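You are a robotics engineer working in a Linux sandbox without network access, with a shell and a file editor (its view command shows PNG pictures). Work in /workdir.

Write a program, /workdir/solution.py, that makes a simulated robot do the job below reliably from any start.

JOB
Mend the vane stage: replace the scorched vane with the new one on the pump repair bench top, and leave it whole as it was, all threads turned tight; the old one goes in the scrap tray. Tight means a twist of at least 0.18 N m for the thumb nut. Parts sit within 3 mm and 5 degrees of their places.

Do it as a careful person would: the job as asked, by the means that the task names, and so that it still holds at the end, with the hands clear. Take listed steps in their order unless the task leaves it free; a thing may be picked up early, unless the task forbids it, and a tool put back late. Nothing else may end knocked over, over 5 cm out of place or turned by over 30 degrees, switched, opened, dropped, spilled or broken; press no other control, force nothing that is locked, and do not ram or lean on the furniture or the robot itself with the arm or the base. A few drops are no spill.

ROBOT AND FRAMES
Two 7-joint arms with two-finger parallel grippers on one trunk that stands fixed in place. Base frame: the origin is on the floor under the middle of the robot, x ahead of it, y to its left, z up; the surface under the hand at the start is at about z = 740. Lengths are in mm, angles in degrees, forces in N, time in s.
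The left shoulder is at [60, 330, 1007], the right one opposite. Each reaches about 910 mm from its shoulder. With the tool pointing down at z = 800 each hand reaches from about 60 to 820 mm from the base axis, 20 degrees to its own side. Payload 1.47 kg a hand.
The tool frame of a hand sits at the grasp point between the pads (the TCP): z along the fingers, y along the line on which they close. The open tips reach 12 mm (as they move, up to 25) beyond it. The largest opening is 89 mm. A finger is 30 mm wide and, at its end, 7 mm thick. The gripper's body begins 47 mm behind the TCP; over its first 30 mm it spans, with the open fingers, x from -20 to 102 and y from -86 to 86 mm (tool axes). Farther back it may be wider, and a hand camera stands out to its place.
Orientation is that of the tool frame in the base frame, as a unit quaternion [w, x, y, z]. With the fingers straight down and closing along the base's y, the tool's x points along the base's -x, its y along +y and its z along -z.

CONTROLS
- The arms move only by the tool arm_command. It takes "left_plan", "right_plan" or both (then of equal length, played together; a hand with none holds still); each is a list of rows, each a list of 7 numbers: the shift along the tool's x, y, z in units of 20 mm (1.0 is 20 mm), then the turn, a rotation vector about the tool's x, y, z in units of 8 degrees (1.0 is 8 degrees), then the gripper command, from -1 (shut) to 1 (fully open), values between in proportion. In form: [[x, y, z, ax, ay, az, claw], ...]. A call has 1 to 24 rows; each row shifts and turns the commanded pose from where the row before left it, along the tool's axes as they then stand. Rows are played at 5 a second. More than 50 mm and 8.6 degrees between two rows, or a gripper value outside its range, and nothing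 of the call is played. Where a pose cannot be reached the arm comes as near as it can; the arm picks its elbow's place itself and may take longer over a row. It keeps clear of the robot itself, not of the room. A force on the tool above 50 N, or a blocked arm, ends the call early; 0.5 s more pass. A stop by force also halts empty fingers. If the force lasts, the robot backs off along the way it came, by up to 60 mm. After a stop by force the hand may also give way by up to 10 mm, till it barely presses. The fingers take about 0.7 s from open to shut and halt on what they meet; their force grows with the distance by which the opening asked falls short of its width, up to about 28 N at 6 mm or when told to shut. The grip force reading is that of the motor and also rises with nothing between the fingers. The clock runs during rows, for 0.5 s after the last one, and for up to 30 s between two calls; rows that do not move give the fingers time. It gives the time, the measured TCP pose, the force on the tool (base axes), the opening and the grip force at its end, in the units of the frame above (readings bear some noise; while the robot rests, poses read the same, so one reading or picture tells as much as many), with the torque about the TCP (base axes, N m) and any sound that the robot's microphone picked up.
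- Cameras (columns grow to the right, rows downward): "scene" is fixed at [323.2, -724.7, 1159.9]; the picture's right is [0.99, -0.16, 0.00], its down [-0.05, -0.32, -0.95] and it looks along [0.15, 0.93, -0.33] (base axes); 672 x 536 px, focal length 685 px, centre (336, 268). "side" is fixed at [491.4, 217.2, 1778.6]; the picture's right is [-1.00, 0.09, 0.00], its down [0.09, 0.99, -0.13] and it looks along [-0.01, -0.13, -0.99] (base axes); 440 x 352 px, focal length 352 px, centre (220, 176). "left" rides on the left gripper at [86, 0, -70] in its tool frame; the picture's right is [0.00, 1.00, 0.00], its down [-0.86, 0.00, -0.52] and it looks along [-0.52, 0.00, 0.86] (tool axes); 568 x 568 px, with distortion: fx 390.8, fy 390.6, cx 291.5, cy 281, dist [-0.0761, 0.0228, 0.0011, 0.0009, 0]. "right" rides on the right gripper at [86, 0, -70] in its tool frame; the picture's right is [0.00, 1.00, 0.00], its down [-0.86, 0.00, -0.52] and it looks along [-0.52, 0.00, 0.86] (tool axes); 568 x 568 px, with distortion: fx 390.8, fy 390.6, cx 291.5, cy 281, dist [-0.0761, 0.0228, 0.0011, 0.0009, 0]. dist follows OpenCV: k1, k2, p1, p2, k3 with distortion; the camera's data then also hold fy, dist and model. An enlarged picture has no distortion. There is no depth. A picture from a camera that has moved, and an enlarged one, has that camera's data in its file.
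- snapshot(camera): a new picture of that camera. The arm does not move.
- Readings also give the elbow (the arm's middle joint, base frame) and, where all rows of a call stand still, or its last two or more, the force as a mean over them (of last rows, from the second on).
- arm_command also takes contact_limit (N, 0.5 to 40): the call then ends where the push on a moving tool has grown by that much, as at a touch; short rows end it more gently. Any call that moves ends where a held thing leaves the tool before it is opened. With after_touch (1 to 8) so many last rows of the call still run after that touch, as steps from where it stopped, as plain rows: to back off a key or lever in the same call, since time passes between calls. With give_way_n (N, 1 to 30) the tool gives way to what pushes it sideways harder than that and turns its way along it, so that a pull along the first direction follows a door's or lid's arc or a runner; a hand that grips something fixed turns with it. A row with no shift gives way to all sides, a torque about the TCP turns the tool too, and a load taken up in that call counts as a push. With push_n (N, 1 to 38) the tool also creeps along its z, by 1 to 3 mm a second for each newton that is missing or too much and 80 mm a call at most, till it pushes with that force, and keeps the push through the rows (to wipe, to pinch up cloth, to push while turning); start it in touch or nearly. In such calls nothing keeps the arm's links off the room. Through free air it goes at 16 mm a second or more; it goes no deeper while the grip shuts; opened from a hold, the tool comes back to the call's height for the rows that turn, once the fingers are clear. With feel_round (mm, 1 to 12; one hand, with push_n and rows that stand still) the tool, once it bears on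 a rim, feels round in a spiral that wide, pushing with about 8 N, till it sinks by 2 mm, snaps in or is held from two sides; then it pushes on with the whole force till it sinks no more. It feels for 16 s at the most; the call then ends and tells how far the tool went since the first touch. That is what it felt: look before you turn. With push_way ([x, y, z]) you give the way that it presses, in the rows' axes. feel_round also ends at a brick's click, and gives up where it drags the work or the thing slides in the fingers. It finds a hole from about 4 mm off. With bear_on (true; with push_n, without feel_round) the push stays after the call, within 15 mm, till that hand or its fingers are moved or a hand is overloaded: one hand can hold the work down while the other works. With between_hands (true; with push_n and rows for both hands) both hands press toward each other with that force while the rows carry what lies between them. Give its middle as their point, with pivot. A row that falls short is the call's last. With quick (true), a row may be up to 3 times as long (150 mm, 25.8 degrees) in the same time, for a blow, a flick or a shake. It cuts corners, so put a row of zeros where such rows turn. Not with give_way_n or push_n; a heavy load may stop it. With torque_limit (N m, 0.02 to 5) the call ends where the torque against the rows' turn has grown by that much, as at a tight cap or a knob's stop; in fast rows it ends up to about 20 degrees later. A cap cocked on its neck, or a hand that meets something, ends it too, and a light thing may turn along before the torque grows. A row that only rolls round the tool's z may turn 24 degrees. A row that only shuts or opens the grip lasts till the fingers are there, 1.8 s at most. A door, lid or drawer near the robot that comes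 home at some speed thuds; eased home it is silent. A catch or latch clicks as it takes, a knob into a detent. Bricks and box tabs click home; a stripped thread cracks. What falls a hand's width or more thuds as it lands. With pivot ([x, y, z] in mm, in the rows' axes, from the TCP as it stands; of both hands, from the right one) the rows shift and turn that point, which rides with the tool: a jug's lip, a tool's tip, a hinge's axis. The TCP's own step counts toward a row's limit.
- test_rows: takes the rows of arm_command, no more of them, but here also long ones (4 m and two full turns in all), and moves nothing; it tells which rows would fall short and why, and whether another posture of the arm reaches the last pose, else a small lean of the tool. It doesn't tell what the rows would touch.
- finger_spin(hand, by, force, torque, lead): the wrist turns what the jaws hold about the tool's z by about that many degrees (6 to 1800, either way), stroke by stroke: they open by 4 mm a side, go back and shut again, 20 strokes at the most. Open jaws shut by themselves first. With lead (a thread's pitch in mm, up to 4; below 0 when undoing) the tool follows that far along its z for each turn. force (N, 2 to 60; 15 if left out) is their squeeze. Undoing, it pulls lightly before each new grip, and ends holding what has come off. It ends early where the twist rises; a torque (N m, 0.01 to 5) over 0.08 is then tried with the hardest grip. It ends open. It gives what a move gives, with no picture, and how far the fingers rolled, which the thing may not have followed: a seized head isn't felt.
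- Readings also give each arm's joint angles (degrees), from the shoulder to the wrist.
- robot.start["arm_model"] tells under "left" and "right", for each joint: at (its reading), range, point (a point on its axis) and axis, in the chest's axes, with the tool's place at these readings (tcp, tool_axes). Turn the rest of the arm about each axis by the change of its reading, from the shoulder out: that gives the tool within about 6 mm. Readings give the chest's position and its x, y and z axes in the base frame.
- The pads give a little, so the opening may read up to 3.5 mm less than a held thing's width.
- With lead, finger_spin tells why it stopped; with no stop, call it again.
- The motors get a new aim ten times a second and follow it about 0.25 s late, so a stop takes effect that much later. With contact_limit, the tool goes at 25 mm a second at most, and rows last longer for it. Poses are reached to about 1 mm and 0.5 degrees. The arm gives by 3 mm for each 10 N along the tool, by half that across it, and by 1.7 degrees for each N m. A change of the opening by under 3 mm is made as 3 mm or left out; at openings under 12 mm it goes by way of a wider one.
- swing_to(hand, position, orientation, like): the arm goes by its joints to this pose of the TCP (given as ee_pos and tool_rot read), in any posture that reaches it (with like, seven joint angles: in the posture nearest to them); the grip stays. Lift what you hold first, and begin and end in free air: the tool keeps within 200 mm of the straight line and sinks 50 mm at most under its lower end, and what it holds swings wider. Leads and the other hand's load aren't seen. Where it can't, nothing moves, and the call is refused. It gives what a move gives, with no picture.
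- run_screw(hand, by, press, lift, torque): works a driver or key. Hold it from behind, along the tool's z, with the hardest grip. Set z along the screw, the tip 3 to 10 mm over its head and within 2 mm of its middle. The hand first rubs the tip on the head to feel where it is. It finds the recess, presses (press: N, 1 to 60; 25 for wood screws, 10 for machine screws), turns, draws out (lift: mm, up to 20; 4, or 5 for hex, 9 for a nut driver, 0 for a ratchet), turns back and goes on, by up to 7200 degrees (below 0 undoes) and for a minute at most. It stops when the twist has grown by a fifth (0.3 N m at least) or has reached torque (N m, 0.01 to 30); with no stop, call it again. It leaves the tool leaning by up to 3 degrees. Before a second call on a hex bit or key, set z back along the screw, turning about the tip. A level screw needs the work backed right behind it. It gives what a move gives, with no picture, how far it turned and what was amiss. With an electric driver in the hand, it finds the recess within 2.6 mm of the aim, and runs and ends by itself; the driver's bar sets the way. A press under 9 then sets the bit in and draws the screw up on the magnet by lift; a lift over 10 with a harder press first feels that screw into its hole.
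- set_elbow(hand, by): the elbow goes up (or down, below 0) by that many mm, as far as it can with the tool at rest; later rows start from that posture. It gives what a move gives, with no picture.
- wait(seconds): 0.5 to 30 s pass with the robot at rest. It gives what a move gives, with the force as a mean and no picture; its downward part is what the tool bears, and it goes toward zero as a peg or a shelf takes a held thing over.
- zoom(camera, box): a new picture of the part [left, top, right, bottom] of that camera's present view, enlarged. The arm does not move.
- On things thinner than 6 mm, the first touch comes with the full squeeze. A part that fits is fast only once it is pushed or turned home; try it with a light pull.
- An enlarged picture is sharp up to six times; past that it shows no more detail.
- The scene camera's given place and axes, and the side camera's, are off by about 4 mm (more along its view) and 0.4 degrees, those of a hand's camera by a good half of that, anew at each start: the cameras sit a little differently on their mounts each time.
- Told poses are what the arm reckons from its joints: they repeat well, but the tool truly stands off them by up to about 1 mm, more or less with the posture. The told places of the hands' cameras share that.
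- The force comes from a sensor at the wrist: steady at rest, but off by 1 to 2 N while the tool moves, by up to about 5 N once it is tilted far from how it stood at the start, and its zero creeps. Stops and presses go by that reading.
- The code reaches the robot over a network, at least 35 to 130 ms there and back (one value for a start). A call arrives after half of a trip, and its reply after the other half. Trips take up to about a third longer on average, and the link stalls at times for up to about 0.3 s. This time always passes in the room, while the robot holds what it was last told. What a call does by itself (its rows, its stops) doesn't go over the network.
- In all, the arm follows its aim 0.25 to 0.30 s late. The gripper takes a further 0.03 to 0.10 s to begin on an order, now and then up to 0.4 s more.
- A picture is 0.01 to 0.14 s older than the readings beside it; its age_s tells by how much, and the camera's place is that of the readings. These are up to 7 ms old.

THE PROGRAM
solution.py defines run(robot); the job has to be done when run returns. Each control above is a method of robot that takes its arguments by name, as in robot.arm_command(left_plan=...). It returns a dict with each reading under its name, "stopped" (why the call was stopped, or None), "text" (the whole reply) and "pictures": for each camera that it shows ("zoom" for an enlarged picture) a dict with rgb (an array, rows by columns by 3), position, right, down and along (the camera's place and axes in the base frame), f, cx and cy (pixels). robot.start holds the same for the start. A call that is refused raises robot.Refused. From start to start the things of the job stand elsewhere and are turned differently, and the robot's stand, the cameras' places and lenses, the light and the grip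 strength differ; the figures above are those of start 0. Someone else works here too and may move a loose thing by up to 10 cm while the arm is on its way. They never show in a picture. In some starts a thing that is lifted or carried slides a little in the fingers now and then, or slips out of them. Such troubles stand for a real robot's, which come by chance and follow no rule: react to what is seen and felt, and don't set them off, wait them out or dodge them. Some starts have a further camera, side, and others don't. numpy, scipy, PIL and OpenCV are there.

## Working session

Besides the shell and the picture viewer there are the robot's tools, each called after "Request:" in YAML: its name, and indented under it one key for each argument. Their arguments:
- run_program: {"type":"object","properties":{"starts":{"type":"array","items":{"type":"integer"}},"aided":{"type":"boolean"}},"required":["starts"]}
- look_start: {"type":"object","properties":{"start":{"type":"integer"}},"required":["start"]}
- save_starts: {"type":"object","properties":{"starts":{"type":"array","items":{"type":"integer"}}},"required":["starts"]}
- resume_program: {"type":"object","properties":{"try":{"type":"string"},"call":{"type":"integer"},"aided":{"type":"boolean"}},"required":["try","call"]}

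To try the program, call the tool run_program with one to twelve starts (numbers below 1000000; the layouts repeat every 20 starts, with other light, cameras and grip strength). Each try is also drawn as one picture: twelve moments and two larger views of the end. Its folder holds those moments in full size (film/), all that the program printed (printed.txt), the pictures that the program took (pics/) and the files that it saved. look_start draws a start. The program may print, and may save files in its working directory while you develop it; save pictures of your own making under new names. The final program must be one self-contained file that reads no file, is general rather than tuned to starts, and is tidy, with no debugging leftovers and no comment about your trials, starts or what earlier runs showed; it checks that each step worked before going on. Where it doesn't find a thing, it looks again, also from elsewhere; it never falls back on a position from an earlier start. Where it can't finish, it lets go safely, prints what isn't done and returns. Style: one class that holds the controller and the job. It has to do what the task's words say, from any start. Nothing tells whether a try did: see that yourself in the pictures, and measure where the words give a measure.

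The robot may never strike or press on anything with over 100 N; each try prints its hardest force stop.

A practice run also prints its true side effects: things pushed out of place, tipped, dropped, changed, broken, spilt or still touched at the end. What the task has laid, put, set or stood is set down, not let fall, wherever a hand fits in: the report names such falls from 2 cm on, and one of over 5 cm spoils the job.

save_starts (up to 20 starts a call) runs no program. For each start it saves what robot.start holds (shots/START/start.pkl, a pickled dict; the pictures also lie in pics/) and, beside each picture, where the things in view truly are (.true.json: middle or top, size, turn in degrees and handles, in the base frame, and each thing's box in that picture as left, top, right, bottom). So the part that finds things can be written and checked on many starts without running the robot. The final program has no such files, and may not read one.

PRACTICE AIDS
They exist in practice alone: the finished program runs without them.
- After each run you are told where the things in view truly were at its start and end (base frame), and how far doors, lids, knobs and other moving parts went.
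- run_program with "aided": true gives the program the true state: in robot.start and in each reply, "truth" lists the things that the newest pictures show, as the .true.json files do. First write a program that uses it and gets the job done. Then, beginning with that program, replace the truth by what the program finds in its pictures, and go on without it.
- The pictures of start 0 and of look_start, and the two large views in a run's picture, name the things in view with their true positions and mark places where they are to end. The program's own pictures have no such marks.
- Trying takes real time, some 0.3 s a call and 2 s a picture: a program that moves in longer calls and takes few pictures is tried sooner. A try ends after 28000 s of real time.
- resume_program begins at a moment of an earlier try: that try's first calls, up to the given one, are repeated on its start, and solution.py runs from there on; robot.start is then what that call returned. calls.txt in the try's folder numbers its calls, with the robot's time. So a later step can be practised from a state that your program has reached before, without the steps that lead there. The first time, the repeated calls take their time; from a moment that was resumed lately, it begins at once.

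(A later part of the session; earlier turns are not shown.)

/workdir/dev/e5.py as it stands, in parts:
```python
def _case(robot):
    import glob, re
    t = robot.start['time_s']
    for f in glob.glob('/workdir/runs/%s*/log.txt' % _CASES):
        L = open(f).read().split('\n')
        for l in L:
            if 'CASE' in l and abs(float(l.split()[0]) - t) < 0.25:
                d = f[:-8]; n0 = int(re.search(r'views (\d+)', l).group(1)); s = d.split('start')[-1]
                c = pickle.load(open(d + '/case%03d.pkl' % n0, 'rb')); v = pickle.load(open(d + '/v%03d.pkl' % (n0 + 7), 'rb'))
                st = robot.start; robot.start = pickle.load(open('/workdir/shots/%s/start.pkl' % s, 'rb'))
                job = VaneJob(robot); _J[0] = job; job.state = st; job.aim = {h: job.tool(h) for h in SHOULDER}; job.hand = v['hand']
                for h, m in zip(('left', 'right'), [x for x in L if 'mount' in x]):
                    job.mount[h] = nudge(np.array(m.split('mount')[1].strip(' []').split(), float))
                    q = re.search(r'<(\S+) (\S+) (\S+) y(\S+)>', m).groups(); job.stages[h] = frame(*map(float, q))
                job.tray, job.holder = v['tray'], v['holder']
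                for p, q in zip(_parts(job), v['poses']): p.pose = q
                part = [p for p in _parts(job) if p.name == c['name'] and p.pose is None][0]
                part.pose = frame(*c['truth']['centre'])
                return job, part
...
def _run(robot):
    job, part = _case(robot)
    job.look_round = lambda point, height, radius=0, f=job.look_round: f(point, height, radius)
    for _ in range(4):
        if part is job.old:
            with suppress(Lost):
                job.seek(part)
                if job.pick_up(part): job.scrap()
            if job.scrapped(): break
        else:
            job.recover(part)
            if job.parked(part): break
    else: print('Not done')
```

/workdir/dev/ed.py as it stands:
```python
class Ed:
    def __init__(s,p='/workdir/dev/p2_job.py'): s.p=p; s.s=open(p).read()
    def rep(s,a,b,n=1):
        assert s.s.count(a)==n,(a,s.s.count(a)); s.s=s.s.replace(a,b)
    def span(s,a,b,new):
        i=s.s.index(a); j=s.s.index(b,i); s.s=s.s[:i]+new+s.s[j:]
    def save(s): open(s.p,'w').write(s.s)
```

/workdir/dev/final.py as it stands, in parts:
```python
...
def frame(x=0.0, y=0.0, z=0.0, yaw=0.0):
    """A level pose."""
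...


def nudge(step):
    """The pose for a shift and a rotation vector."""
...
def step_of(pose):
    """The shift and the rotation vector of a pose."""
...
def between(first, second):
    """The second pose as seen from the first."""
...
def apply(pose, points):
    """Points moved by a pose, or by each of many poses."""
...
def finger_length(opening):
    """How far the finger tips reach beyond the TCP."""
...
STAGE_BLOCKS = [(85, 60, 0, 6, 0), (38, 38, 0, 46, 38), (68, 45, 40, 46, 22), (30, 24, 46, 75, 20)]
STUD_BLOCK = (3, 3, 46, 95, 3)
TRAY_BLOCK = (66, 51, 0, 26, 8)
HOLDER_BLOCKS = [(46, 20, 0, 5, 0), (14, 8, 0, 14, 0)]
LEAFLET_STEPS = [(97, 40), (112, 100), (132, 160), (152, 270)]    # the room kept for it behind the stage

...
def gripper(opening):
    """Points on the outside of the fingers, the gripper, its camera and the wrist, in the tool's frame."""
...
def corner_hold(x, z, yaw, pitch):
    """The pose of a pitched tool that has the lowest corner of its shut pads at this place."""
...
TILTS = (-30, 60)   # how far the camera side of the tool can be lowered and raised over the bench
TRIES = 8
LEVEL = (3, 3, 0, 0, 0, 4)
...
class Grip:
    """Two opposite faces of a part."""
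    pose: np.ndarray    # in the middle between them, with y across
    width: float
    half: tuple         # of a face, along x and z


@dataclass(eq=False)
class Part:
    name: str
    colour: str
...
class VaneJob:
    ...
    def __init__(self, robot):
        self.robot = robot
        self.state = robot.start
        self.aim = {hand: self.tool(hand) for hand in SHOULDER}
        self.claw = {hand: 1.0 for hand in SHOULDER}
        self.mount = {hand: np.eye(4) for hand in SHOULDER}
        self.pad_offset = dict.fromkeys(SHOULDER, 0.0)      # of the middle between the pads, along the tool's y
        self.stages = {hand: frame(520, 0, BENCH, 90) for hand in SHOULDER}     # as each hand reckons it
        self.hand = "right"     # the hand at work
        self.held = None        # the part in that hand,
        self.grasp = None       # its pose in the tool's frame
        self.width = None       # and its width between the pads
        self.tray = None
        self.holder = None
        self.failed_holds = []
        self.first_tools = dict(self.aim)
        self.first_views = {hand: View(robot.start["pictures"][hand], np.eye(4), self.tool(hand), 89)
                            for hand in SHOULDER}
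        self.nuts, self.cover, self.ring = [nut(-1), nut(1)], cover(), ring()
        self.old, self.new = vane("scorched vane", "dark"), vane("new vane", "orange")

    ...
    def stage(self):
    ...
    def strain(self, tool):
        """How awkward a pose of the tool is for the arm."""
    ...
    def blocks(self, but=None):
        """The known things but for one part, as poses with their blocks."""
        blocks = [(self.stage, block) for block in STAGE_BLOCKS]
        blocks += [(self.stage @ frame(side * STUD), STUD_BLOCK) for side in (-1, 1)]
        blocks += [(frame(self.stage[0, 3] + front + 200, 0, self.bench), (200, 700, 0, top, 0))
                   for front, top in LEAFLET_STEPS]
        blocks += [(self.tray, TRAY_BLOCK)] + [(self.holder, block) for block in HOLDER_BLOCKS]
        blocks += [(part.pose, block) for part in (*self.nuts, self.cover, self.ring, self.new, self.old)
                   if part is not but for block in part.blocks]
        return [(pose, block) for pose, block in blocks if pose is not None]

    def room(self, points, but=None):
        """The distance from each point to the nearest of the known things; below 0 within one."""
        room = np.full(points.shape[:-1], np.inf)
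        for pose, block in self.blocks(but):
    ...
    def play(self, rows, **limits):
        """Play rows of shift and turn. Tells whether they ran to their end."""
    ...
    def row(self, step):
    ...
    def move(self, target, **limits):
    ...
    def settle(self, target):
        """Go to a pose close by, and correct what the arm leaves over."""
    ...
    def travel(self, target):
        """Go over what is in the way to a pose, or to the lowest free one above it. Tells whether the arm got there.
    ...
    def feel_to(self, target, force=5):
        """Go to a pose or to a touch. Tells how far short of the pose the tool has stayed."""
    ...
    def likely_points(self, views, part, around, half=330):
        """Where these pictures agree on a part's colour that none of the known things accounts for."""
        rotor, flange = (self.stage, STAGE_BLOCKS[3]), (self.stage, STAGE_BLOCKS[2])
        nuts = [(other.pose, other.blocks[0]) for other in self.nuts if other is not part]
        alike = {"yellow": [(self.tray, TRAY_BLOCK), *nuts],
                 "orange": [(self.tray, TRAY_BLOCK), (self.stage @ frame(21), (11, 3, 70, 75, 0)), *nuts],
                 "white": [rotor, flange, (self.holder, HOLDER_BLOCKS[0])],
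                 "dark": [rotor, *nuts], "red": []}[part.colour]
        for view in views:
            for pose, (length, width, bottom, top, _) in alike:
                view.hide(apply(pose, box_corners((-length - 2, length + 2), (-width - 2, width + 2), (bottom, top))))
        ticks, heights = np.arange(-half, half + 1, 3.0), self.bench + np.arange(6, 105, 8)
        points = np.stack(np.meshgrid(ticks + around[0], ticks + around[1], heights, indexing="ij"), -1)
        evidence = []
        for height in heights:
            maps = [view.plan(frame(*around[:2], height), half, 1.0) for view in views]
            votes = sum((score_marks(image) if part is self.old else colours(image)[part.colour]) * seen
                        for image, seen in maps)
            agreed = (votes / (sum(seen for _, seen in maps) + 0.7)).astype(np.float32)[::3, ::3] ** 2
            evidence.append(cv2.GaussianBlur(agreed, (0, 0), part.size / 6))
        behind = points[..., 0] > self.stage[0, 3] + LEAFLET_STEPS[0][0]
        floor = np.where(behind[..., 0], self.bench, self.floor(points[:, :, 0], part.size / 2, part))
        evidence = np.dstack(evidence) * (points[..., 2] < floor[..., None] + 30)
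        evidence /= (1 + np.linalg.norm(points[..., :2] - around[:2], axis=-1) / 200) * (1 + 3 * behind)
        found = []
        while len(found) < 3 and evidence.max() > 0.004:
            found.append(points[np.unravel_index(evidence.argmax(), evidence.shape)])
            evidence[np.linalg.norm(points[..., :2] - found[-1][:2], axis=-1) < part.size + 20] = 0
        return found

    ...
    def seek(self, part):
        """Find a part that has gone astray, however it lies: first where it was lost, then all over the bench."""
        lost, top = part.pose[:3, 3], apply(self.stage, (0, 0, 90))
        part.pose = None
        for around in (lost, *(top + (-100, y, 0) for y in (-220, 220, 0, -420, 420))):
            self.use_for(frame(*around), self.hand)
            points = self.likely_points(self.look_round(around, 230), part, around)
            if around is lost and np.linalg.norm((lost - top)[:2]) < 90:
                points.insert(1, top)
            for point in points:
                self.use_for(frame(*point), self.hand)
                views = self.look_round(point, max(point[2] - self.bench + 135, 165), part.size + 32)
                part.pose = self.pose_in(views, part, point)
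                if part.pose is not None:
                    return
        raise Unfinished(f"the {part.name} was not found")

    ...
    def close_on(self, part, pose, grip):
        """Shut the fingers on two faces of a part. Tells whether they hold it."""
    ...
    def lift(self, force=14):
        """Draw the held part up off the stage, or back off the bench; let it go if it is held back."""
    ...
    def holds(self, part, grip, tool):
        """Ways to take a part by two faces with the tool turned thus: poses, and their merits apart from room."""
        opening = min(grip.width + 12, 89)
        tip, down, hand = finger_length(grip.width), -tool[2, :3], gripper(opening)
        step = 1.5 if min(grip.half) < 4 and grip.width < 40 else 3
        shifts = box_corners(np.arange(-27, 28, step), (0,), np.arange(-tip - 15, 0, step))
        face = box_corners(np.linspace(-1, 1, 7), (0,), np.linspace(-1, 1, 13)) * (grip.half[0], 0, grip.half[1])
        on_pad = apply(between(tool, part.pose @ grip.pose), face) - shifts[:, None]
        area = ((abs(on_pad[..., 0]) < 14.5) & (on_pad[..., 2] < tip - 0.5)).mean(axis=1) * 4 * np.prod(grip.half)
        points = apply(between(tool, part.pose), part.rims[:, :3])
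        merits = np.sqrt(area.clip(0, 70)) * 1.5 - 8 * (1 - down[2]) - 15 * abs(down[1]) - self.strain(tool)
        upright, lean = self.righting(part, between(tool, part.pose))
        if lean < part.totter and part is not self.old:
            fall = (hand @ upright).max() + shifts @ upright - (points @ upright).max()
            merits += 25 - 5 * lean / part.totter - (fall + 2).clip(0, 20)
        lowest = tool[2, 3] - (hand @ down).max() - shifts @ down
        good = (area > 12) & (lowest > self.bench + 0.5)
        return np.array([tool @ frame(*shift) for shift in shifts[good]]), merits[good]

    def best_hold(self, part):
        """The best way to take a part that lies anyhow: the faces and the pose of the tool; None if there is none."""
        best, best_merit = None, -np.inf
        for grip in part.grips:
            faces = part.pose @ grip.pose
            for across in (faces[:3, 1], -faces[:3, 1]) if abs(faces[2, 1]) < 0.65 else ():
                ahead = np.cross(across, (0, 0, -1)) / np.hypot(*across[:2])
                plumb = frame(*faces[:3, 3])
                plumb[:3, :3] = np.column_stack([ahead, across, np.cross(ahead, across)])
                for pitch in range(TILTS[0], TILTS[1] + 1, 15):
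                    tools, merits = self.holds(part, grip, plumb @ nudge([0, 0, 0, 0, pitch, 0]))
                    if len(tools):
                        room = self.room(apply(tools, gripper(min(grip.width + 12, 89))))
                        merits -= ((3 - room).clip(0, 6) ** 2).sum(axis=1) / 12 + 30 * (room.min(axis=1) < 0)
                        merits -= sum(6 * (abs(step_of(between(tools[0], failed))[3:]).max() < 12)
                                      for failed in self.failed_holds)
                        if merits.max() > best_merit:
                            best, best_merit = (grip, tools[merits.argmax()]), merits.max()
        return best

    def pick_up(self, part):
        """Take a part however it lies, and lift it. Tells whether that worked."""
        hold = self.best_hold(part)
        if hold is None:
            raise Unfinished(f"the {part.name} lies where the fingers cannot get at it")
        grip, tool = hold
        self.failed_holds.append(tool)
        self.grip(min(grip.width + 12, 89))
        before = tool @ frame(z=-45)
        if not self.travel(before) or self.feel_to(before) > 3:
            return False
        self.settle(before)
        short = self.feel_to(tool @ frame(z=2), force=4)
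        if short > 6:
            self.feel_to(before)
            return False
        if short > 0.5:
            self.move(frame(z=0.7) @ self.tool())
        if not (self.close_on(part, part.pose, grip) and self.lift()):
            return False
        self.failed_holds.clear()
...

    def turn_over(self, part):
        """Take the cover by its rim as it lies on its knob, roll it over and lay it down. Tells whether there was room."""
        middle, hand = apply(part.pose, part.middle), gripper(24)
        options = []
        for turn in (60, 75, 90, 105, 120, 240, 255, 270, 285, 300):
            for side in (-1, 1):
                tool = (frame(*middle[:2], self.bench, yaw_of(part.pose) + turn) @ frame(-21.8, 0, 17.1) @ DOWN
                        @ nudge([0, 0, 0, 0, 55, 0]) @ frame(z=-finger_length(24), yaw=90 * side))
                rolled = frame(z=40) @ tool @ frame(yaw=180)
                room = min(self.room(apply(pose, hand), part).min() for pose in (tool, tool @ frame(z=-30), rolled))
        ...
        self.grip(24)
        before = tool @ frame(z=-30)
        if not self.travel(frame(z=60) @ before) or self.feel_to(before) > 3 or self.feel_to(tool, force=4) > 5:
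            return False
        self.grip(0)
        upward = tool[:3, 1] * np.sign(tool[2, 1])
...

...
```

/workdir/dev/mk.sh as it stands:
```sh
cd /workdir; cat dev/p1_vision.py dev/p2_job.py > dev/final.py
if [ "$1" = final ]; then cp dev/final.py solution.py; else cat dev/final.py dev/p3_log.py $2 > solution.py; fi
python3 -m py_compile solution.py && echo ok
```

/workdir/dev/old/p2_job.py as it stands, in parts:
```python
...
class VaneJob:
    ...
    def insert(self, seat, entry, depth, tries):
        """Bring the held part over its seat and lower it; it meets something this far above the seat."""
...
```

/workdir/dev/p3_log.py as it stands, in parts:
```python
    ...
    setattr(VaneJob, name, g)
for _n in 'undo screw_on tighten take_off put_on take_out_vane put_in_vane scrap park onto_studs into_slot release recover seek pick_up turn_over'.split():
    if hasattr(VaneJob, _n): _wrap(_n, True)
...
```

```bash
cd /workdir; cut -c1-200 runs/024_start9/log.txt; head -14 runs/023_start6/log.txt | cut -c1-200
```

```text
 346.7 > recover right end cover
 346.7  > seek right end cover
 362.5   likely_points (v1,v2,v3,v4) end cover [ 400. -123.  752.] = ([ 400.  -123.   762.2],[ 259.  -234.   746.2],[ 265.  -315.   746.2])
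 381.1   pose_in (v5,v6,v7,v8) end cover [ 400.  -123.   762.2] = <399.2 -123.4 764.1 y-76.4 t0.3,0.2>
 381.1  > turn_over right end cover
 392.1   feel_to <335.0 -104.5 788.9 y73.6 t45.0,-13.2> = -0.28 at <334.4 -105.0 788.6 y73.6 t44.9,-13.4> F [-0.1, -0.1, -0.1] w 23.7
 393.9   feel_to <358.6 -111.4 771.7 y73.6 t45.0,-13.2> = 0.15 at <358.3 -112.2 771.8 y73.6 t44.9,-13.4> F [0.2, -0.1, -0.2] w 23.7
 405.2   feel_to <371.8 -115.3 771.3 y-106.4 t45.0,-13.2> = 20.57 at <371.8 -115.9 791.9 y-106.3 t44.9,-13.4> F [0.4, -0.1, -1.3] w 7.2
 407.3  turn_over = True
 412.7 part_in v9 end cover <396.3 -122.5 740.2 y-76.4> 15 = <408.1 -129.3 739.8 y48.4>
 417.9 part_in v10 end cover <408.1 -129.3 739.8 y48.4> 15 = <407.7 -129.8 739.4 y48.6>
 346.8 > recover right end cover
 346.8  > seek right end cover
 363.1   likely_points (v1,v2,v3,v4) end cover [ 400. -123.  752.] = ([361.  -54.  754.2],[ 628.  -159.   834.2],[ 235.  -252.   746.2])
 381.8   pose_in (v5,v6,v7,v8) end cover [361.  -54.  754.2] = None
 402.5   pose_in (v9,v10,v11,v12) end cover [ 628.  -159.   834.2] = None
 422.5   pose_in (v13,v14,v15,v16) end cover [ 235.  -252.   746.2] = None
 440.8   likely_points (v17,v18,v19,v20) end cover [ 445.  -319.5  830.2] = ([ 307.  -517.5  746.2],[ 256.  -454.5  762.2],[ 550.  -301.5  746.2])
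 460.4   pose_in (v21,v22,v23,v24) end cover [ 307.  -517.5  746.2] = None
 477.7   pose_in (v25,v26,v27,v28) end cover [ 256.  -454.5  762.2] = None
 498.4   pose_in (v29,v30,v31,v32) end cover [ 550.  -301.5  746.2] = None
 518.2   likely_points (v33,v34,v35,v36) end cover [445.  120.5 830.2] = ([361.  -56.5 762.2],[ 346.  -137.5  746.2],[640.   54.5 818.2])
 537.7   pose_in (v37,v38,v39,v40) end cover [361.  -56.5 762.2] = None
 555.2   pose_in (v41,v42,v43,v44) end cover [ 346.  -137.5  746.2] = None
 571.0   TRAVEL SHORT <648.4 30.9 953.2 y-70.4> at <628.4 39.7 1029.7 y-123.3> J [175.5, -61.1, -91.2, 51.4, -66.1, 106.5, -73.1]
```

```bash
cd /workdir; sed -i 's/- t) < 0.25/- t) < 0.055/' dev/e5.py; sh dev/mk.sh dev dev/e5.py
```

```text
ok
```

Request:
resume_program:
  try: "019_start6"
  call: 217
  aided: true

```text
start 6: the program ran to its end; ended at 416 s after 47 calls; force stops 0; side effects: none; picture: runs/025_start6/film.png
truly, at the start (base frame, mm): vane middle [556.0, -300.0, 758.0], turned -90.0 degrees; stator ring middle [496.0, -50.0, 801.0], turned -90.0 degrees; end cover middle [496.0, -50.0, 828.0], turned -90.0 degrees; thumb nut middle [496.0, 0.0, 830.0], turned -90.0 degrees; thumb nut middle [496.0, -100.0, 830.0], turned -90.0 degrees; scrap top [620.0, 261.0, 744.0], turned -68.0 degrees; scrap tray middle [620.0, 261.0, 752.0], turned -68.0 degrees
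truly, at the end (base frame, mm): vane middle [556.0, -300.0, 758.0], turned -90.0 degrees; stator ring middle [496.0, -50.0, 801.0], turned -90.0 degrees; end cover middle [365.0, -49.0, 752.0], turned 51.0 degrees; thumb nut middle [507.0, 61.0, 747.0], turned 147.0 degrees; thumb nut middle [448.0, -380.0, 752.0], turned -121.0 degrees; scorched vane middle [496.0, -71.0, 800.0], turned -90.0 degrees; scrap top [620.0, 261.0, 744.0], turned -68.0 degrees; vane stage leaflet middle [776.0, -70.0, 873.0], turned -106.0 degrees; scrap tray middle [620.0, 261.0, 752.0], turned -68.0 degrees

end t 415.7 real 32
```

Request:
resume_program:
  try: "019_start6"
  call: 257
  aided: true

```text
start 6: the program ran to its end; ended at 462 s after 45 calls; force stops 0; side effects: none; picture: runs/026_start6/film.png
truly, at the start (base frame, mm): vane middle [556.0, -300.0, 758.0], turned -90.0 degrees; stator ring middle [496.0, -50.0, 801.0], turned -90.0 degrees; end cover middle [496.0, -50.0, 828.0], turned -90.0 degrees; thumb nut middle [496.0, 0.0, 830.0], turned -90.0 degrees; thumb nut middle [496.0, -100.0, 830.0], turned -90.0 degrees; scrap top [620.0, 261.0, 744.0], turned -68.0 degrees; scrap tray middle [620.0, 261.0, 752.0], turned -68.0 degrees
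truly, at the end (base frame, mm): vane middle [556.0, -300.0, 758.0], turned -90.0 degrees; stator ring middle [422.0, 145.0, 755.0], turned -108.0 degrees; end cover middle [359.0, -51.0, 752.0], turned -73.0 degrees; thumb nut middle [507.0, 61.0, 747.0], turned 147.0 degrees; thumb nut middle [448.0, -380.0, 752.0], turned -121.0 degrees; scorched vane middle [496.0, -71.0, 800.0], turned -90.0 degrees; scrap top [620.0, 261.0, 744.0], turned -68.0 degrees; scrap tray middle [620.0, 261.0, 752.0], turned -68.0 degrees; vane stage leaflet middle [776.0, -70.0, 873.0], turned -106.0 degrees

end t 461.9 real 30
```

Request:
resume_program:
  try: "019_start6"
  call: 300
  aided: true

```text
start 6: the program ran to its end; ended at 686 s after 146 calls; force stops 0; side effects: none; picture: runs/027_start6/film.png
truly, at the start (base frame, mm): vane middle [556.0, -300.0, 758.0], turned -90.0 degrees; stator ring middle [496.0, -50.0, 801.0], turned -90.0 degrees; end cover middle [496.0, -50.0, 828.0], turned -90.0 degrees; thumb nut middle [496.0, 0.0, 830.0], turned -90.0 degrees; thumb nut middle [496.0, -100.0, 830.0], turned -90.0 degrees; scrap top [620.0, 261.0, 744.0], turned -68.0 degrees; scrap tray middle [620.0, 261.0, 752.0], turned -68.0 degrees
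truly, at the end (base frame, mm): vane middle [556.0, -300.0, 758.0], turned -90.0 degrees; vane middle [496.0, -29.0, 800.0], turned -90.0 degrees; stator ring middle [489.0, 13.0, 806.0], turned -137.0 degrees; end cover middle [359.0, -51.0, 752.0], turned -73.0 degrees; thumb nut middle [507.0, 61.0, 747.0], turned 147.0 degrees; thumb nut middle [448.0, -380.0, 752.0], turned -121.0 degrees; scorched vane middle [597.0, -26.0, 743.0], turned 139.0 degrees; scrap top [620.0, 261.0, 744.0], turned -68.0 degrees; vane stage leaflet middle [776.0, -70.0, 873.0], turned -106.0 degrees; scrap tray middle [620.0, 261.0, 752.0], turned -68.0 degrees
Not done
end t 685.9 real 94
```

Request:
resume_program:
  try: "019_start8"
  call: 115
  aided: true

```text
start 8: the program ran to its end; ended at 240 s after 47 calls; force stops 0; side effects: none; picture: runs/028_start8/film.png
truly, at the start (base frame, mm): vane middle [556.0, -300.0, 758.0], turned -90.0 degrees; stator ring middle [496.0, -50.0, 801.0], turned -90.0 degrees; end cover middle [496.0, -50.0, 828.0], turned -90.0 degrees; thumb nut middle [496.0, 0.0, 830.0], turned -90.0 degrees; thumb nut middle [496.0, -100.0, 830.0], turned -90.0 degrees; scrap top [522.0, 239.0, 744.0], turned -97.0 degrees; scrap tray middle [522.0, 239.0, 752.0], turned -97.0 degrees; vane stage leaflet middle [743.0, -74.0, 873.0], turned -93.0 degrees
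truly, at the end (base frame, mm): vane middle [556.0, -300.0, 758.0], turned -90.0 degrees; stator ring middle [496.0, -50.0, 801.0], turned -90.0 degrees; end cover middle [496.0, -50.0, 828.0], turned -90.0 degrees; thumb nut middle [496.0, 0.0, 830.0], turned -90.0 degrees; thumb nut middle [465.0, -199.0, 747.0], turned 167.0 degrees; scrap top [522.0, 239.0, 744.0], turned -97.0 degrees; vane stage leaflet middle [743.0, -74.0, 873.0], turned -93.0 degrees; scrap tray middle [522.0, 239.0, 752.0], turned -97.0 degrees

end t 239.9 real 33
```

Request:
resume_program:
  try: "019_start9"
  call: 302
  aided: true

```text
start 9: the program ran to its end; ended at 665 s after 133 calls; force stops 0; side effects: none; picture: runs/029_start9/film.png
truly, at the start (base frame, mm): vane middle [606.0, -350.0, 758.0], turned -90.0 degrees; stator ring middle [546.0, -100.0, 801.0], turned -90.0 degrees; end cover middle [546.0, -100.0, 828.0], turned -90.0 degrees; thumb nut middle [546.0, -50.0, 830.0], turned -90.0 degrees; thumb nut middle [546.0, -150.0, 830.0], turned -90.0 degrees; scrap top [568.0, 200.0, 744.0], turned -100.0 degrees; scrap tray middle [568.0, 200.0, 752.0], turned -100.0 degrees; vane stage leaflet middle [756.0, -170.0, 873.0], turned -91.0 degrees
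truly, at the end (base frame, mm): vane middle [606.0, -350.0, 758.0], turned -90.0 degrees; vane middle [546.0, -79.0, 800.0], turned -90.0 degrees; stator ring middle [390.0, -37.0, 755.0], turned -37.0 degrees; end cover middle [381.0, -139.0, 752.0], turned -81.0 degrees; thumb nut middle [483.0, 86.0, 747.0], turned 154.0 degrees; thumb nut middle [526.0, -311.0, 747.0], turned 109.0 degrees; scorched vane middle [561.0, -141.0, 789.0], turned 13.0 degrees; scrap top [568.0, 200.0, 744.0], turned -100.0 degrees; vane stage leaflet middle [756.0, -170.0, 873.0], turned -91.0 degrees; scrap tray middle [568.0, 200.0, 752.0], turned -100.0 degrees
Not done
end t 664.5 real 107
```

```bash
cd /workdir; for r in 027_start6 029_start9; do head -24 runs/$r/log.txt | cut -c1-170; done; grep -h "feel_to\|close_on" runs/026*/log.txt runs/028*/log.txt | cut -c1-150
```

```text
 456.0 > seek left scorched vane
 472.2  likely_points (v1,v2,v3,v4) scorched vane [588. -16. 743.] = ([591.  -13.  745.2],[ 771.  -259.   761.2],[ 843.  -223.   761.2])
 493.1  pose_in (v5,v6,v7,v8) scorched vane [591.  -13.  745.2] = <576.8 -26.4 742.4 y-49.3 t43.4,37.3>
 493.1 > pick_up left scorched vane
 493.1  best_hold scorched vane = (grip18,<572.0 -30.7 765.0 y-139.3>)
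 503.0  feel_to <572.1 -30.9 810.0 y-139.3> = -0.02 at <572.6 -31.0 810.0 y-139.5 t-0.3,0.1> F [0.2, 0.1, -0.4] w 29.6
 508.1  feel_to <572.0 -30.7 763.0 y-139.3> = 16.87 at <572.0 -30.5 779.9 y-139.5 t-0.3,0.1> F [0.2, 0.2, -0.3] w 29.6
 509.9  feel_to <572.1 -30.9 810.0 y-139.3> = -0.78 at <572.5 -31.1 810.8 y-139.7 t-0.3,0.0> F [0.3, 0.2, -0.4] w 29.6
 509.9 pick_up = False
 509.9 scrapped = False
 509.9 > seek left scorched vane
 527.8  likely_points (v9,v10,v11,v12) scorched vane [576.83 -26.36 742.36] = ([591.83 -11.36 745.2 ],[588.83 -41.36 793.2 ],[ 858.83 -224.36  753.2 ])
 548.1  pose_in (v13,v14,v15,v16) scorched vane [591.83 -11.36 745.2 ] = <577.0 -26.4 742.6 y131.1 t43.2,37.6>
 548.1 > pick_up left scorched vane
 548.1  best_hold scorched vane = (grip18,<573.1 -29.8 767.9 y-138.9 t-11.2,-9.7>)
 560.1  feel_to <581.9 -22.2 811.4 y-138.9 t-11.2,-9.7> = 0.31 at <582.1 -22.5 811.7 y-138.8 t-11.1,-9.5> F [0.2, 0.3, -0.4] w 29.6
 564.6  feel_to <572.8 -30.2 766.0 y-138.9 t-11.2,-9.7> = 5.12 at <573.8 -30.3 771.1 y-139.1 t-10.9,-9.7> F [0.8, 0.2, 0.3] w 29.3
 565.5   # stopped in row 1 (left hand): the held thing left   F [0.2, 0.5, 0.4] w 0.0 [574.0, -30.2, 772.3] J [57.8, 56.4, -41.9, 77.2, 51.5, 71.0, -134.1]
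 570.1   feel_to <581.6 -23.4 811.0 y-139.1 t-10.9,-9.7> = -0.52 at <581.5 -23.2 811.5 y-139.1 t-10.9,-9.7> F [0.1, 0.4, -0.5] w 30.0
 570.1  close_on scorched vane <577.0 -26.4 742.6 y131.1 t43.2,37.6> grip18 = False at <581.5 -23.2 811.5 y-139.1 t-10.9,-9.7> F [0.1, 0.4, -0.5] w 30.0
 570.1 pick_up = False
 570.1 scrapped = False
 570.1 > seek left scorched vane
 588.3  likely_points (v17,v18,v19,v20) scorched vane [577.03 -26.42 742.58] = ([592.03 -29.42 745.2 ],[592.03   0.58 801.2 ],[ 859.03 -224.42  753.2 ])
 454.9 > seek left scorched vane
 477.9  likely_points (v1,v2,v3,v4) scorched vane [ 561. -141.  789.] = ([ 561.  -144.   794.2],[ 537.  -126.   746.2],[ 639.  -318.   802.2])
 498.4  pose_in (v5,v6,v7,v8) scorched vane [ 561.  -144.   794.2] = <563.3 -154.8 789.2 y13.3 t-13.2,55.8>
 498.4 > pick_up right scorched vane
 498.4  best_hold scorched vane = (grip18,<562.9 -153.9 801.0 y103.3 t0.8,0.2>)
 508.0  feel_to <562.3 -154.1 846.0 y103.3 t0.8,0.2> = 14.08 at <562.0 -154.5 860.1 y103.2 t0.5,0.3> F [-0.1, -0.2, 0.5] w 30.4
 508.0 pick_up = False
 508.0 scrapped = False
 508.0 > seek right scorched vane
 525.4  likely_points (v9,v10,v11,v12) scorched vane [ 563.32 -154.85  789.25] = ([ 560.32 -142.85  786.2 ],[ 536.32 -124.85  746.2 ],[ 563.32 -112.85  746.2 ])
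 545.3  pose_in (v13,v14,v15,v16) scorched vane [ 560.32 -142.85  786.2 ] = <556.8 -126.7 789.0 y13.2 t13.1,-55.8>
 545.3 > pick_up right scorched vane
 545.3  best_hold scorched vane = (grip18,<562.7 -152.5 800.7 y-76.8 t0.6,0.1>)
 559.5  feel_to <562.2 -152.6 845.7 y-76.8 t0.6,0.1> = 14.51 at <562.1 -152.3 860.2 y-76.5 t0.6,-0.0> F [-0.4, -0.3, 0.5] w 29.6
 559.5 pick_up = False
 559.5 scrapped = False
 559.5 > seek right scorched vane
 576.5  likely_points (v17,v18,v19,v20) scorched vane [ 556.78 -126.68  788.96] = ([ 562.78 -144.68  794.2 ],[ 538.78 -126.68  842.2 ],[ 565.78 -114.68  746.2 ])
 596.4  pose_in (v21,v22,v23,v24) scorched vane [ 562.78 -144.68  794.2 ] = <563.5 -154.7 788.9 y-166.7 t-13.2,55.8>
 596.4 > pick_up right scorched vane
 596.4  best_hold scorched vane = (grip18,<563.2 -153.9 801.6 y103.1 t4.2,-14.3>)
 611.0  feel_to <559.9 -142.8 845.1 y103.1 t4.2,-14.3> = 16.01 at <560.2 -142.6 861.1 y102.8 t4.4,-14.2> F [-0.6, 0.2, 0.4] w 30.4
 611.0 pick_up = False
 611.0 scrapped = False
 440.3   feel_to <483.3 12.1 862.6 y78.1 t10.3,-2.2> = 0.98 at <483.0 11.2 863.0 y78.1 t10.3,-2.4> F [-0.1, -0.4, 0.4] w 88.5
 445.4   feel_to <491.7 10.3 816.4 y78.1 t10.3,-2.2> = 0.43 at <491.3 10.6 816.8 y78.1 t10.3,-2.4> F [0.0, -0.4, 0.6] w 88.5
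 447.1   close_on stator ring <495.1 6.1 794.2 y31.1 t-0.5,37.1> grip78 = True at <491.5 10.5 816.9 y78.1 t10.5,-2.4> F [-0.1, -0.6, 0.6] w 77.9
 448.7    feel_to <487.5 11.2 839.2 y78.1 t10.3,-2.2> 14 = -0.53 at <487.1 11.3 839.7 y78.1 t10.4,-2.5> F [0.1, -0.4, -1.8] w 77.9
 456.1   feel_to <424.7 135.2 756.1 y108.1 t-11.0,34.3> = 6.47 at <424.0 135.5 762.6 y108.4 t-10.9,34.2> F [0.3, 0.4, -0.6] w 77.9
 219.7   feel_to <488.7 -173.6 811.8 y91.1 t0.3,14.8> = 0.69 at <488.1 -174.0 811.9 y91.4 t-0.0,14.6> F [0.2, -0.6, -0.8] w 36.8
 224.9   feel_to <488.9 -161.4 766.4 y91.1 t0.3,14.8> = 1.43 at <489.2 -161.9 767.8 y91.0 t0.4,15.0> F [0.1, -0.7, 1.6] w 36.8
 226.7   close_on thumb nut <488.9 -143.9 744.8 y43.9 t-0.1,-21.3> grip25 = True at <488.9 -162.1 768.9 y91.0 t0.4,15.0> F [-0.1, -0.9, -0.9] w 25.5
 228.4    feel_to <489.0 -169.0 794.7 y91.0 t0.4,15.0> 14 = 0.10 at <488.5 -168.9 794.6 y90.9 t0.5,15.0> F [0.2, -0.7, -1.7] w 25.5
 235.0   feel_to <470.0 -207.7 765.0 y121.0 t3.6,-5.6> = 4.23 at <470.1 -207.1 769.2 y121.0 t3.8,-5.4> F [0.4, 0.1, -0.9] w 25.5
```

```bash
cd /workdir; python3 - <<'E'
import sys; sys.path.insert(0,'/workdir/dev')
from ed import Ed
e=Ed()
e.rep("STUD_BLOCK = (3, 3, 46, 95, 3)","STUD_BLOCK = (5, 5, 46, 95, 5)")
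e.rep("LEAFLET_STEPS = [(97, 40), (112, 100), (132, 160), (152, 270)]    # the room kept for it behind the stage",
      "LEAFLET = 97        # the leaflet stands at least this far behind the stage,\nLEAFLET_STEPS = [(0, 40), (15, 100), (35, 160), (55, 270)]      # and leans back")
e.rep('''        blocks += [(frame(self.stage[0, 3] + front + 200, 0, self.bench), (200, 700, 0, top, 0))
                   for front, top in LEAFLET_STEPS]
        blocks += [(self.tray, TRAY_BLOCK)] + [(self.holder, block) for block in HOLDER_BLOCKS]
        blocks += [(part.pose, block) for part in (*self.nuts, self.cover, self.ring, self.new, self.old)
                   if part is not but for block in part.blocks]
        return [(pose, block) for pose, block in blocks if pose is not None]
''','''        blocks += [(self.tray, TRAY_BLOCK)] + [(self.holder, block) for block in HOLDER_BLOCKS]
        parts = [part for part in (*self.nuts, self.cover, self.ring, self.new, self.old) if part.pose is not None]
        blocks += [(part.pose, block) for part in parts if part is not but for block in part.blocks]
        foot = max([self.stage[0, 3] + LEAFLET] + [apply(part.pose, part.middle)[0] + 40 for part in parts
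                                                   if part is self.astray])
        blocks += [(frame(foot + back + 200, 0, self.bench), (200, 700, 0, top, 0)) for back, top in LEAFLET_STEPS]
        return [(pose, block) for pose, block in blocks if pose is not None]
''')
e.rep("self.stage[0, 3] + LEAFLET_STEPS[0][0]","self.stage[0, 3] + LEAFLET")
e.rep("        self.failed_holds = []\n","        self.astray = None      # the part that was last searched for\n        self.failed_holds = []\n")
e.rep("        part.pose = None\n        for around","        part.pose, self.astray = None, part\n        for around")
e.span("    def best_hold(self","    def turn_over(",'''    def best_hold(self, part):
        """The best way to take a part that lies anyhow: the faces and the pose of the tool; None if there is none."""
        best, best_merit = None, -np.inf
        for grip in part.grips:
            faces, hand = part.pose @ grip.pose, gripper(grip.opening)
            for across in (faces[:3, 1], -faces[:3, 1]) if abs(faces[2, 1]) < 0.65 else ():
                ahead = np.cross(across, (0, 0, -1)) / np.hypot(*across[:2])
                plumb = frame(*faces[:3, 3])
                plumb[:3, :3] = np.column_stack([ahead, across, np.cross(ahead, across)])
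                for pitch in range(TILTS[0], TILTS[1] + 1, 15):
                    tools, merits = self.holds(part, grip, plumb @ nudge([0, 0, 0, 0, pitch, 0]))
                    if len(tools):
                        room = self.room(apply(tools, hand))
                        merits -= ((3 - room).clip(0, 6) ** 2).sum(axis=1) / 12
                        merits -= sum(6 * (abs(step_of(between(tools[0], failed))[3:]).max() < 12)
                                      for failed in self.failed_holds)
                        merits[room.min(axis=1) < 0] = -np.inf
                        if merits.max() > best_merit:
                            best, best_merit = (grip, tools[merits.argmax()]), merits.max()
        return best

    def pick_up(self, part):
        """Take a part however it lies, and lift it. Tells whether that worked; if it has no room, it is given some."""
        hold = self.best_hold(part) if len(self.failed_holds) < 2 else None
        if hold is None:
            self.failed_holds.clear()
            self.draw_out(part)
            return False
        grip, tool = hold
        self.failed_holds.append(tool)
        self.grip(grip.opening)
        if not self.feel_in(tool, 45, 2):
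            return False
        if not (self.close_on(part, part.pose, grip) and self.lift()):
            return False
        self.failed_holds.clear()
        return True

    def feel_in(self, tool, run, slack):
        """Come to a pose along the fingers and by touch. Backs off, and tells so, if more than a slack is left."""
        before = tool @ frame(z=-run)
        if not self.travel(before) or self.feel_to(before) > 3:
            return False
        self.settle(before)
        short = self.feel_to(tool @ frame(z=2), force=4) - 2
        if short > slack:
            self.feel_to(before)
        elif short > -1.5:
            self.move(frame(z=0.7) @ self.tool())
        return short <= slack

    def draw_out(self, part):
        """Press the shut fingers on a part, and draw it to where it has more room."""
        rims, hand = apply(part.pose, part.rims[::2, :3]), gripper(0)
        top = np.r_[apply(part.pose, part.middle)[:2], rims[:, 2].max()]
        tools = np.array([frame(*top) @ corner_hold(0, 0, yaw, pitch) @ frame(x)
                          for yaw in range(0, 360, 20) for pitch in (5, 25, 45, 60) for x in (0, -5)])
        strains = np.array([self.strain(tool) for tool in tools])
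        options = []
        for heading in np.radians(range(0, 360, 20)):
            way = np.array([np.cos(heading), np.sin(heading), 0])
            clear = np.min([self.room(apply(tools, hand) + far * way, part).min(axis=1) for far in (0, 10, 20, 30)], 0)
            merits = 3 * clear.clip(None, 3) - strains
            gain = sum(self.room(rims + far * way + (0, 0, 7), part).clip(None, 25).mean() for far in (10, 20, 30))
            options.append((merits.max() + gain, way, tools[merits.argmax()]))
        _, way, tool = max(options, key=lambda option: option[0])
        self.grip(0)
        if self.travel(frame(z=30) @ tool) and 0.5 < self.feel_to(frame(z=-12) @ tool, force=4) < 16:
            start = self.aim[self.hand]
            self.play([self.row(np.r_[3 * way @ start[:3, :3], 0, 0, 0])] * 10, push_n=4,
                      push_way=[float(value) for value in -start[2, :3]])
            self.aim[self.hand] = self.tool()
            part.pose = frame(*30 * way) @ part.pose
        self.feel_to(self.aim[self.hand] @ frame(z=-40))

''')
e.rep('''    half: tuple         # of a face, along x and z
''','''    half: tuple         # of a face, along x and z

    @property
    def opening(self):
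        return min(self.width + 10, 89)
''')
e.rep('''        opening = min(grip.width + 12, 89)
        tip, down, hand = finger_length(grip.width), -tool[2, :3], gripper(opening)''','''        tip, down, hand = finger_length(grip.width), -tool[2, :3], gripper(grip.opening)''')
e.rep('''        before = tool @ frame(z=-30)
        if not self.travel(frame(z=60) @ before) or self.feel_to(before) > 3 or self.feel_to(tool, force=4) > 5:
            return False
''','''        if not self.feel_in(tool, 30, 5):
            return False
''')
e.rep("TRIES = 8","TRIES = 12")
e.save()
e=Ed('/workdir/dev/p3_log.py'); e.rep("pick_up turn_over'","pick_up turn_over draw_out'"); e.save()
E
sed -i 's/for _ in range(4):/for _ in range(6):/' dev/e5.py; sh dev/mk.sh dev dev/e5.py
```

```text
ok
```

Request:
resume_program:
  try: "019_start6"
  call: 300
  aided: true

```text
start 6: the program ran to its end; ended at 555 s after 71 calls; force stops 0; side effects: vp worn is still touched; picture: runs/030_start6/film.png
truly, at the start (base frame, mm): vane middle [556.0, -300.0, 758.0], turned -90.0 degrees; stator ring middle [496.0, -50.0, 801.0], turned -90.0 degrees; end cover middle [496.0, -50.0, 828.0], turned -90.0 degrees; thumb nut middle [496.0, 0.0, 830.0], turned -90.0 degrees; thumb nut middle [496.0, -100.0, 830.0], turned -90.0 degrees; scrap top [620.0, 261.0, 744.0], turned -68.0 degrees; scrap tray middle [620.0, 261.0, 752.0], turned -68.0 degrees
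truly, at the end (base frame, mm): vane middle [556.0, -300.0, 758.0], turned -90.0 degrees; vane middle [496.0, -29.0, 800.0], turned -90.0 degrees; stator ring middle [495.0, 14.0, 806.0], turned -149.0 degrees; end cover middle [359.0, -51.0, 752.0], turned -73.0 degrees; thumb nut middle [507.0, 61.0, 747.0], turned 147.0 degrees; thumb nut middle [448.0, -380.0, 752.0], turned -121.0 degrees; scorched vane middle [620.0, 258.0, 966.0], turned -8.0 degrees; scrap top [620.0, 261.0, 744.0], turned -68.0 degrees; scrap tray middle [620.0, 261.0, 752.0], turned -68.0 degrees; ring binder middle [786.0, 490.0, 899.0], turned -90.0 degrees; vane stage leaflet middle [776.0, -70.0, 873.0], turned -106.0 degrees
 555.0 ! scrap Unfinished the scrap tray does not stay in its place
end t 555.0 real 52
```

Request:
resume_program:
  try: "019_start9"
  call: 302
  aided: true

```text
start 9: the program ran to its end; ended at 683 s after 152 calls; force stops 0; side effects: none; picture: runs/031_start9/film.png
truly, at the start (base frame, mm): vane middle [606.0, -350.0, 758.0], turned -90.0 degrees; stator ring middle [546.0, -100.0, 801.0], turned -90.0 degrees; end cover middle [546.0, -100.0, 828.0], turned -90.0 degrees; thumb nut middle [546.0, -50.0, 830.0], turned -90.0 degrees; thumb nut middle [546.0, -150.0, 830.0], turned -90.0 degrees; scrap top [568.0, 200.0, 744.0], turned -100.0 degrees; scrap tray middle [568.0, 200.0, 752.0], turned -100.0 degrees; vane stage leaflet middle [756.0, -170.0, 873.0], turned -91.0 degrees
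truly, at the end (base frame, mm): vane middle [606.0, -350.0, 758.0], turned -90.0 degrees; vane middle [546.0, -79.0, 800.0], turned -90.0 degrees; stator ring middle [390.0, -37.0, 755.0], turned -37.0 degrees; end cover middle [381.0, -139.0, 752.0], turned -81.0 degrees; thumb nut middle [483.0, 86.0, 747.0], turned 154.0 degrees; thumb nut middle [526.0, -311.0, 747.0], turned 109.0 degrees; scorched vane middle [567.0, 200.0, 747.0], turned -127.0 degrees; scrap top [568.0, 200.0, 744.0], turned -100.0 degrees; scrap tray middle [568.0, 200.0, 752.0], turned -100.0 degrees; ring binder middle [836.0, 440.0, 899.0], turned -90.0 degrees; vane stage leaflet middle [756.0, -170.0, 873.0], turned -91.0 degrees

end t 682.8 real 117
```

```bash
cd /workdir; for r in 030_start6 031_start9; do head -32 runs/$r/log.txt | grep -v "> seek\|likely\|scrapped = F" | cut -c1-170; done
```

```text
 493.6  pose_in (v5,v6,v7,v8) scorched vane [591.  -13.  745.2] = <576.9 -26.5 742.4 y131.0 t43.2,37.6>
 493.6 > pick_up left scorched vane
 493.6  best_hold scorched vane = (grip18,<586.9 -18.1 767.6 y-139.0 t-0.2,0.3>)
 498.9  feel_to <587.0 -18.3 812.6 y-139.0 t-0.2,0.3> = -0.39 at <587.8 -18.4 812.0 y-139.4 t-0.5,0.3> F [0.2, 0.1, -0.3] w 27.7
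 504.8  feel_to <586.8 -18.1 765.6 y-139.0 t-0.2,0.3> = -0.28 at <586.6 -17.4 765.3 y-139.4 t-0.5,0.3> F [0.3, 0.1, -0.3] w 27.7
 505.8  close_on scorched vane <576.9 -26.5 742.4 y131.0 t43.2,37.6> grip18 = True at <586.6 -17.4 765.4 y-139.4 t-0.5,0.3> F [0.1, 0.1, -0.3] w 17.9
 507.1   feel_to <586.9 -18.1 779.9 y-139.0 t-0.2,0.3> 14 = 0.52 at <586.6 -17.9 779.4 y-139.4 t-0.5,0.3> F [0.1, 0.1, -0.6] w 17.9
 507.1  lift = True
 507.1 pick_up = True
 507.1 > scrap left
 513.4  TRUE scorched vane [  4.4 -18.9 -12.2] -165.0 150 [845.0, 873.0]
 514.6  TRUE scorched vane [  4.4 -18.9 -12.2] -165.0 150 [845.0, 873.0]
 514.6  tray_in v10 <616.4 257.1 739.2 y-68.2> = None
 523.0  TRUE scorched vane [ -1.   -1.6 -23. ] -8.0 90 [963.0, 969.0]
 523.0  tray_in v11 <616.4 257.1 739.2 y-68.2> = <619.5 260.5 739.2 y-67.6>
 527.7  TRUE scorched vane [  9.6  15.7 -13.2] -30.0 150 [844.0, 872.0]
 528.9  TRUE scorched vane [  9.6  15.6 -13.2] -30.0 150 [844.0, 872.0]
 528.9  tray_in v13 <619.5 260.5 739.2 y-67.6> = None
 533.7  TRUE scorched vane [ -1.1  -2.2 -22.6] -8.0 90 [963.0, 969.0]
 533.7  tray_in v14 <619.5 260.5 739.2 y-67.6> = <619.8 260.6 739.2 y-67.8>
 538.3  TRUE scorched vane [  8.9  16.  -13.4] -30.0 150 [844.0, 872.0]
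 539.5  TRUE scorched vane [  8.9  15.9 -13.4] -30.0 150 [844.0, 872.0]
 539.5  tray_in v16 <619.8 260.6 739.2 y-67.8> = None
 544.4  TRUE scorched vane [ -0.9  -2.6 -22.4] -7.0 90 [963.0, 969.0]
 544.4  tray_in v17 <619.8 260.6 739.2 y-67.8> = <619.3 260.6 739.2 y-67.6>
 549.0  TRUE scorched vane [  9.1  15.4 -13.1] -30.0 149 [844.0, 872.0]
 550.2  TRUE scorched vane [  9.1  15.4 -13.1] -30.0 149 [844.0, 872.0]
 550.2  tray_in v19 <619.3 260.6 739.2 y-67.6> = None
 555.0  TRUE scorched vane [ -0.8  -2.2 -22.3] -8.0 90 [963.0, 969.0]
 555.0  tray_in v20 <619.3 260.6 739.2 y-67.6> = <619.6 260.7 739.2 y-68.2>
 498.2  pose_in (v5,v6,v7,v8) scorched vane [ 561.  -144.   794.2] = <556.8 -126.7 789.2 y13.5 t13.4,-55.7>
 498.2 > pick_up right scorched vane
 498.2  best_hold scorched vane = (grip18,<562.8 -152.5 801.0 y103.5 t0.9,0.2>)
 507.9  feel_to <562.1 -152.7 846.0 y103.5 t0.9,0.2> = 14.43 at <561.8 -153.1 860.4 y103.6 t0.8,0.4> F [-0.4, -0.5, 0.5] w 28.5
 507.9 pick_up = False
 546.3  pose_in (v13,v14,v15,v16) scorched vane [ 559.78 -141.71  794.2 ] = <563.4 -155.0 788.9 y-166.7 t-13.2,55.7>
 546.3 > pick_up right scorched vane
 546.3  best_hold scorched vane = (grip18,<562.7 -152.6 800.7 y-76.7 t0.6,0.1>)
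 561.2  feel_to <562.2 -152.7 845.7 y-76.7 t0.6,0.1> = 14.49 at <561.7 -152.3 860.2 y-76.8 t0.6,0.1> F [-0.1, -0.1, 0.4] w 27.5
 561.2 pick_up = False
 598.6  pose_in (v21,v22,v23,v24) scorched vane [ 560.4  -143.02  794.2 ] = <556.7 -126.7 788.8 y13.4 t13.3,-55.7>
 598.6 > pick_up right scorched vane
 598.6  > draw_out right scorched vane
 609.0   feel_to <566.4 -151.9 806.1 y-60.0 t2.5,-4.3> = 11.56 at <567.6 -152.0 817.7 y-59.9 t2.7,-4.5> F [0.1, 0.1, 0.5] w 0.0
 613.9   feel_to <579.1 -174.7 854.9 y-59.9 t2.7,-4.5> = 0.19 at <579.5 -175.2 854.8 y-59.9 t2.8,-4.5> F [0.1, 0.0, -0.6] w 0.0
 613.9 pick_up = False
 651.8  pose_in (v29,v30,v31,v32) scorched vane [ 547.67 -209.72  746.2 ] = <547.7 -208.6 718.3 y74.8 t-7.8,-2.1>
 651.8 > pick_up right scorched vane
 651.8  best_hold scorched vane = (grip18,<550.9 -213.2 768.2 y-15.2 t1.1,4.0>)
 658.7  feel_to <550.0 -216.3 813.1 y-15.2 t1.1,4.0> = 0.81 at <550.8 -216.3 813.5 y-15.3 t1.1,3.8> F [0.1, 0.0, -0.1] w 27.5
 664.5  feel_to <550.9 -213.1 766.2 y-15.2 t1.1,4.0> = 0.19 at <550.6 -213.3 766.4 y-15.3 t1.1,3.8> F [0.0, -0.1, 0.0] w 27.5
```

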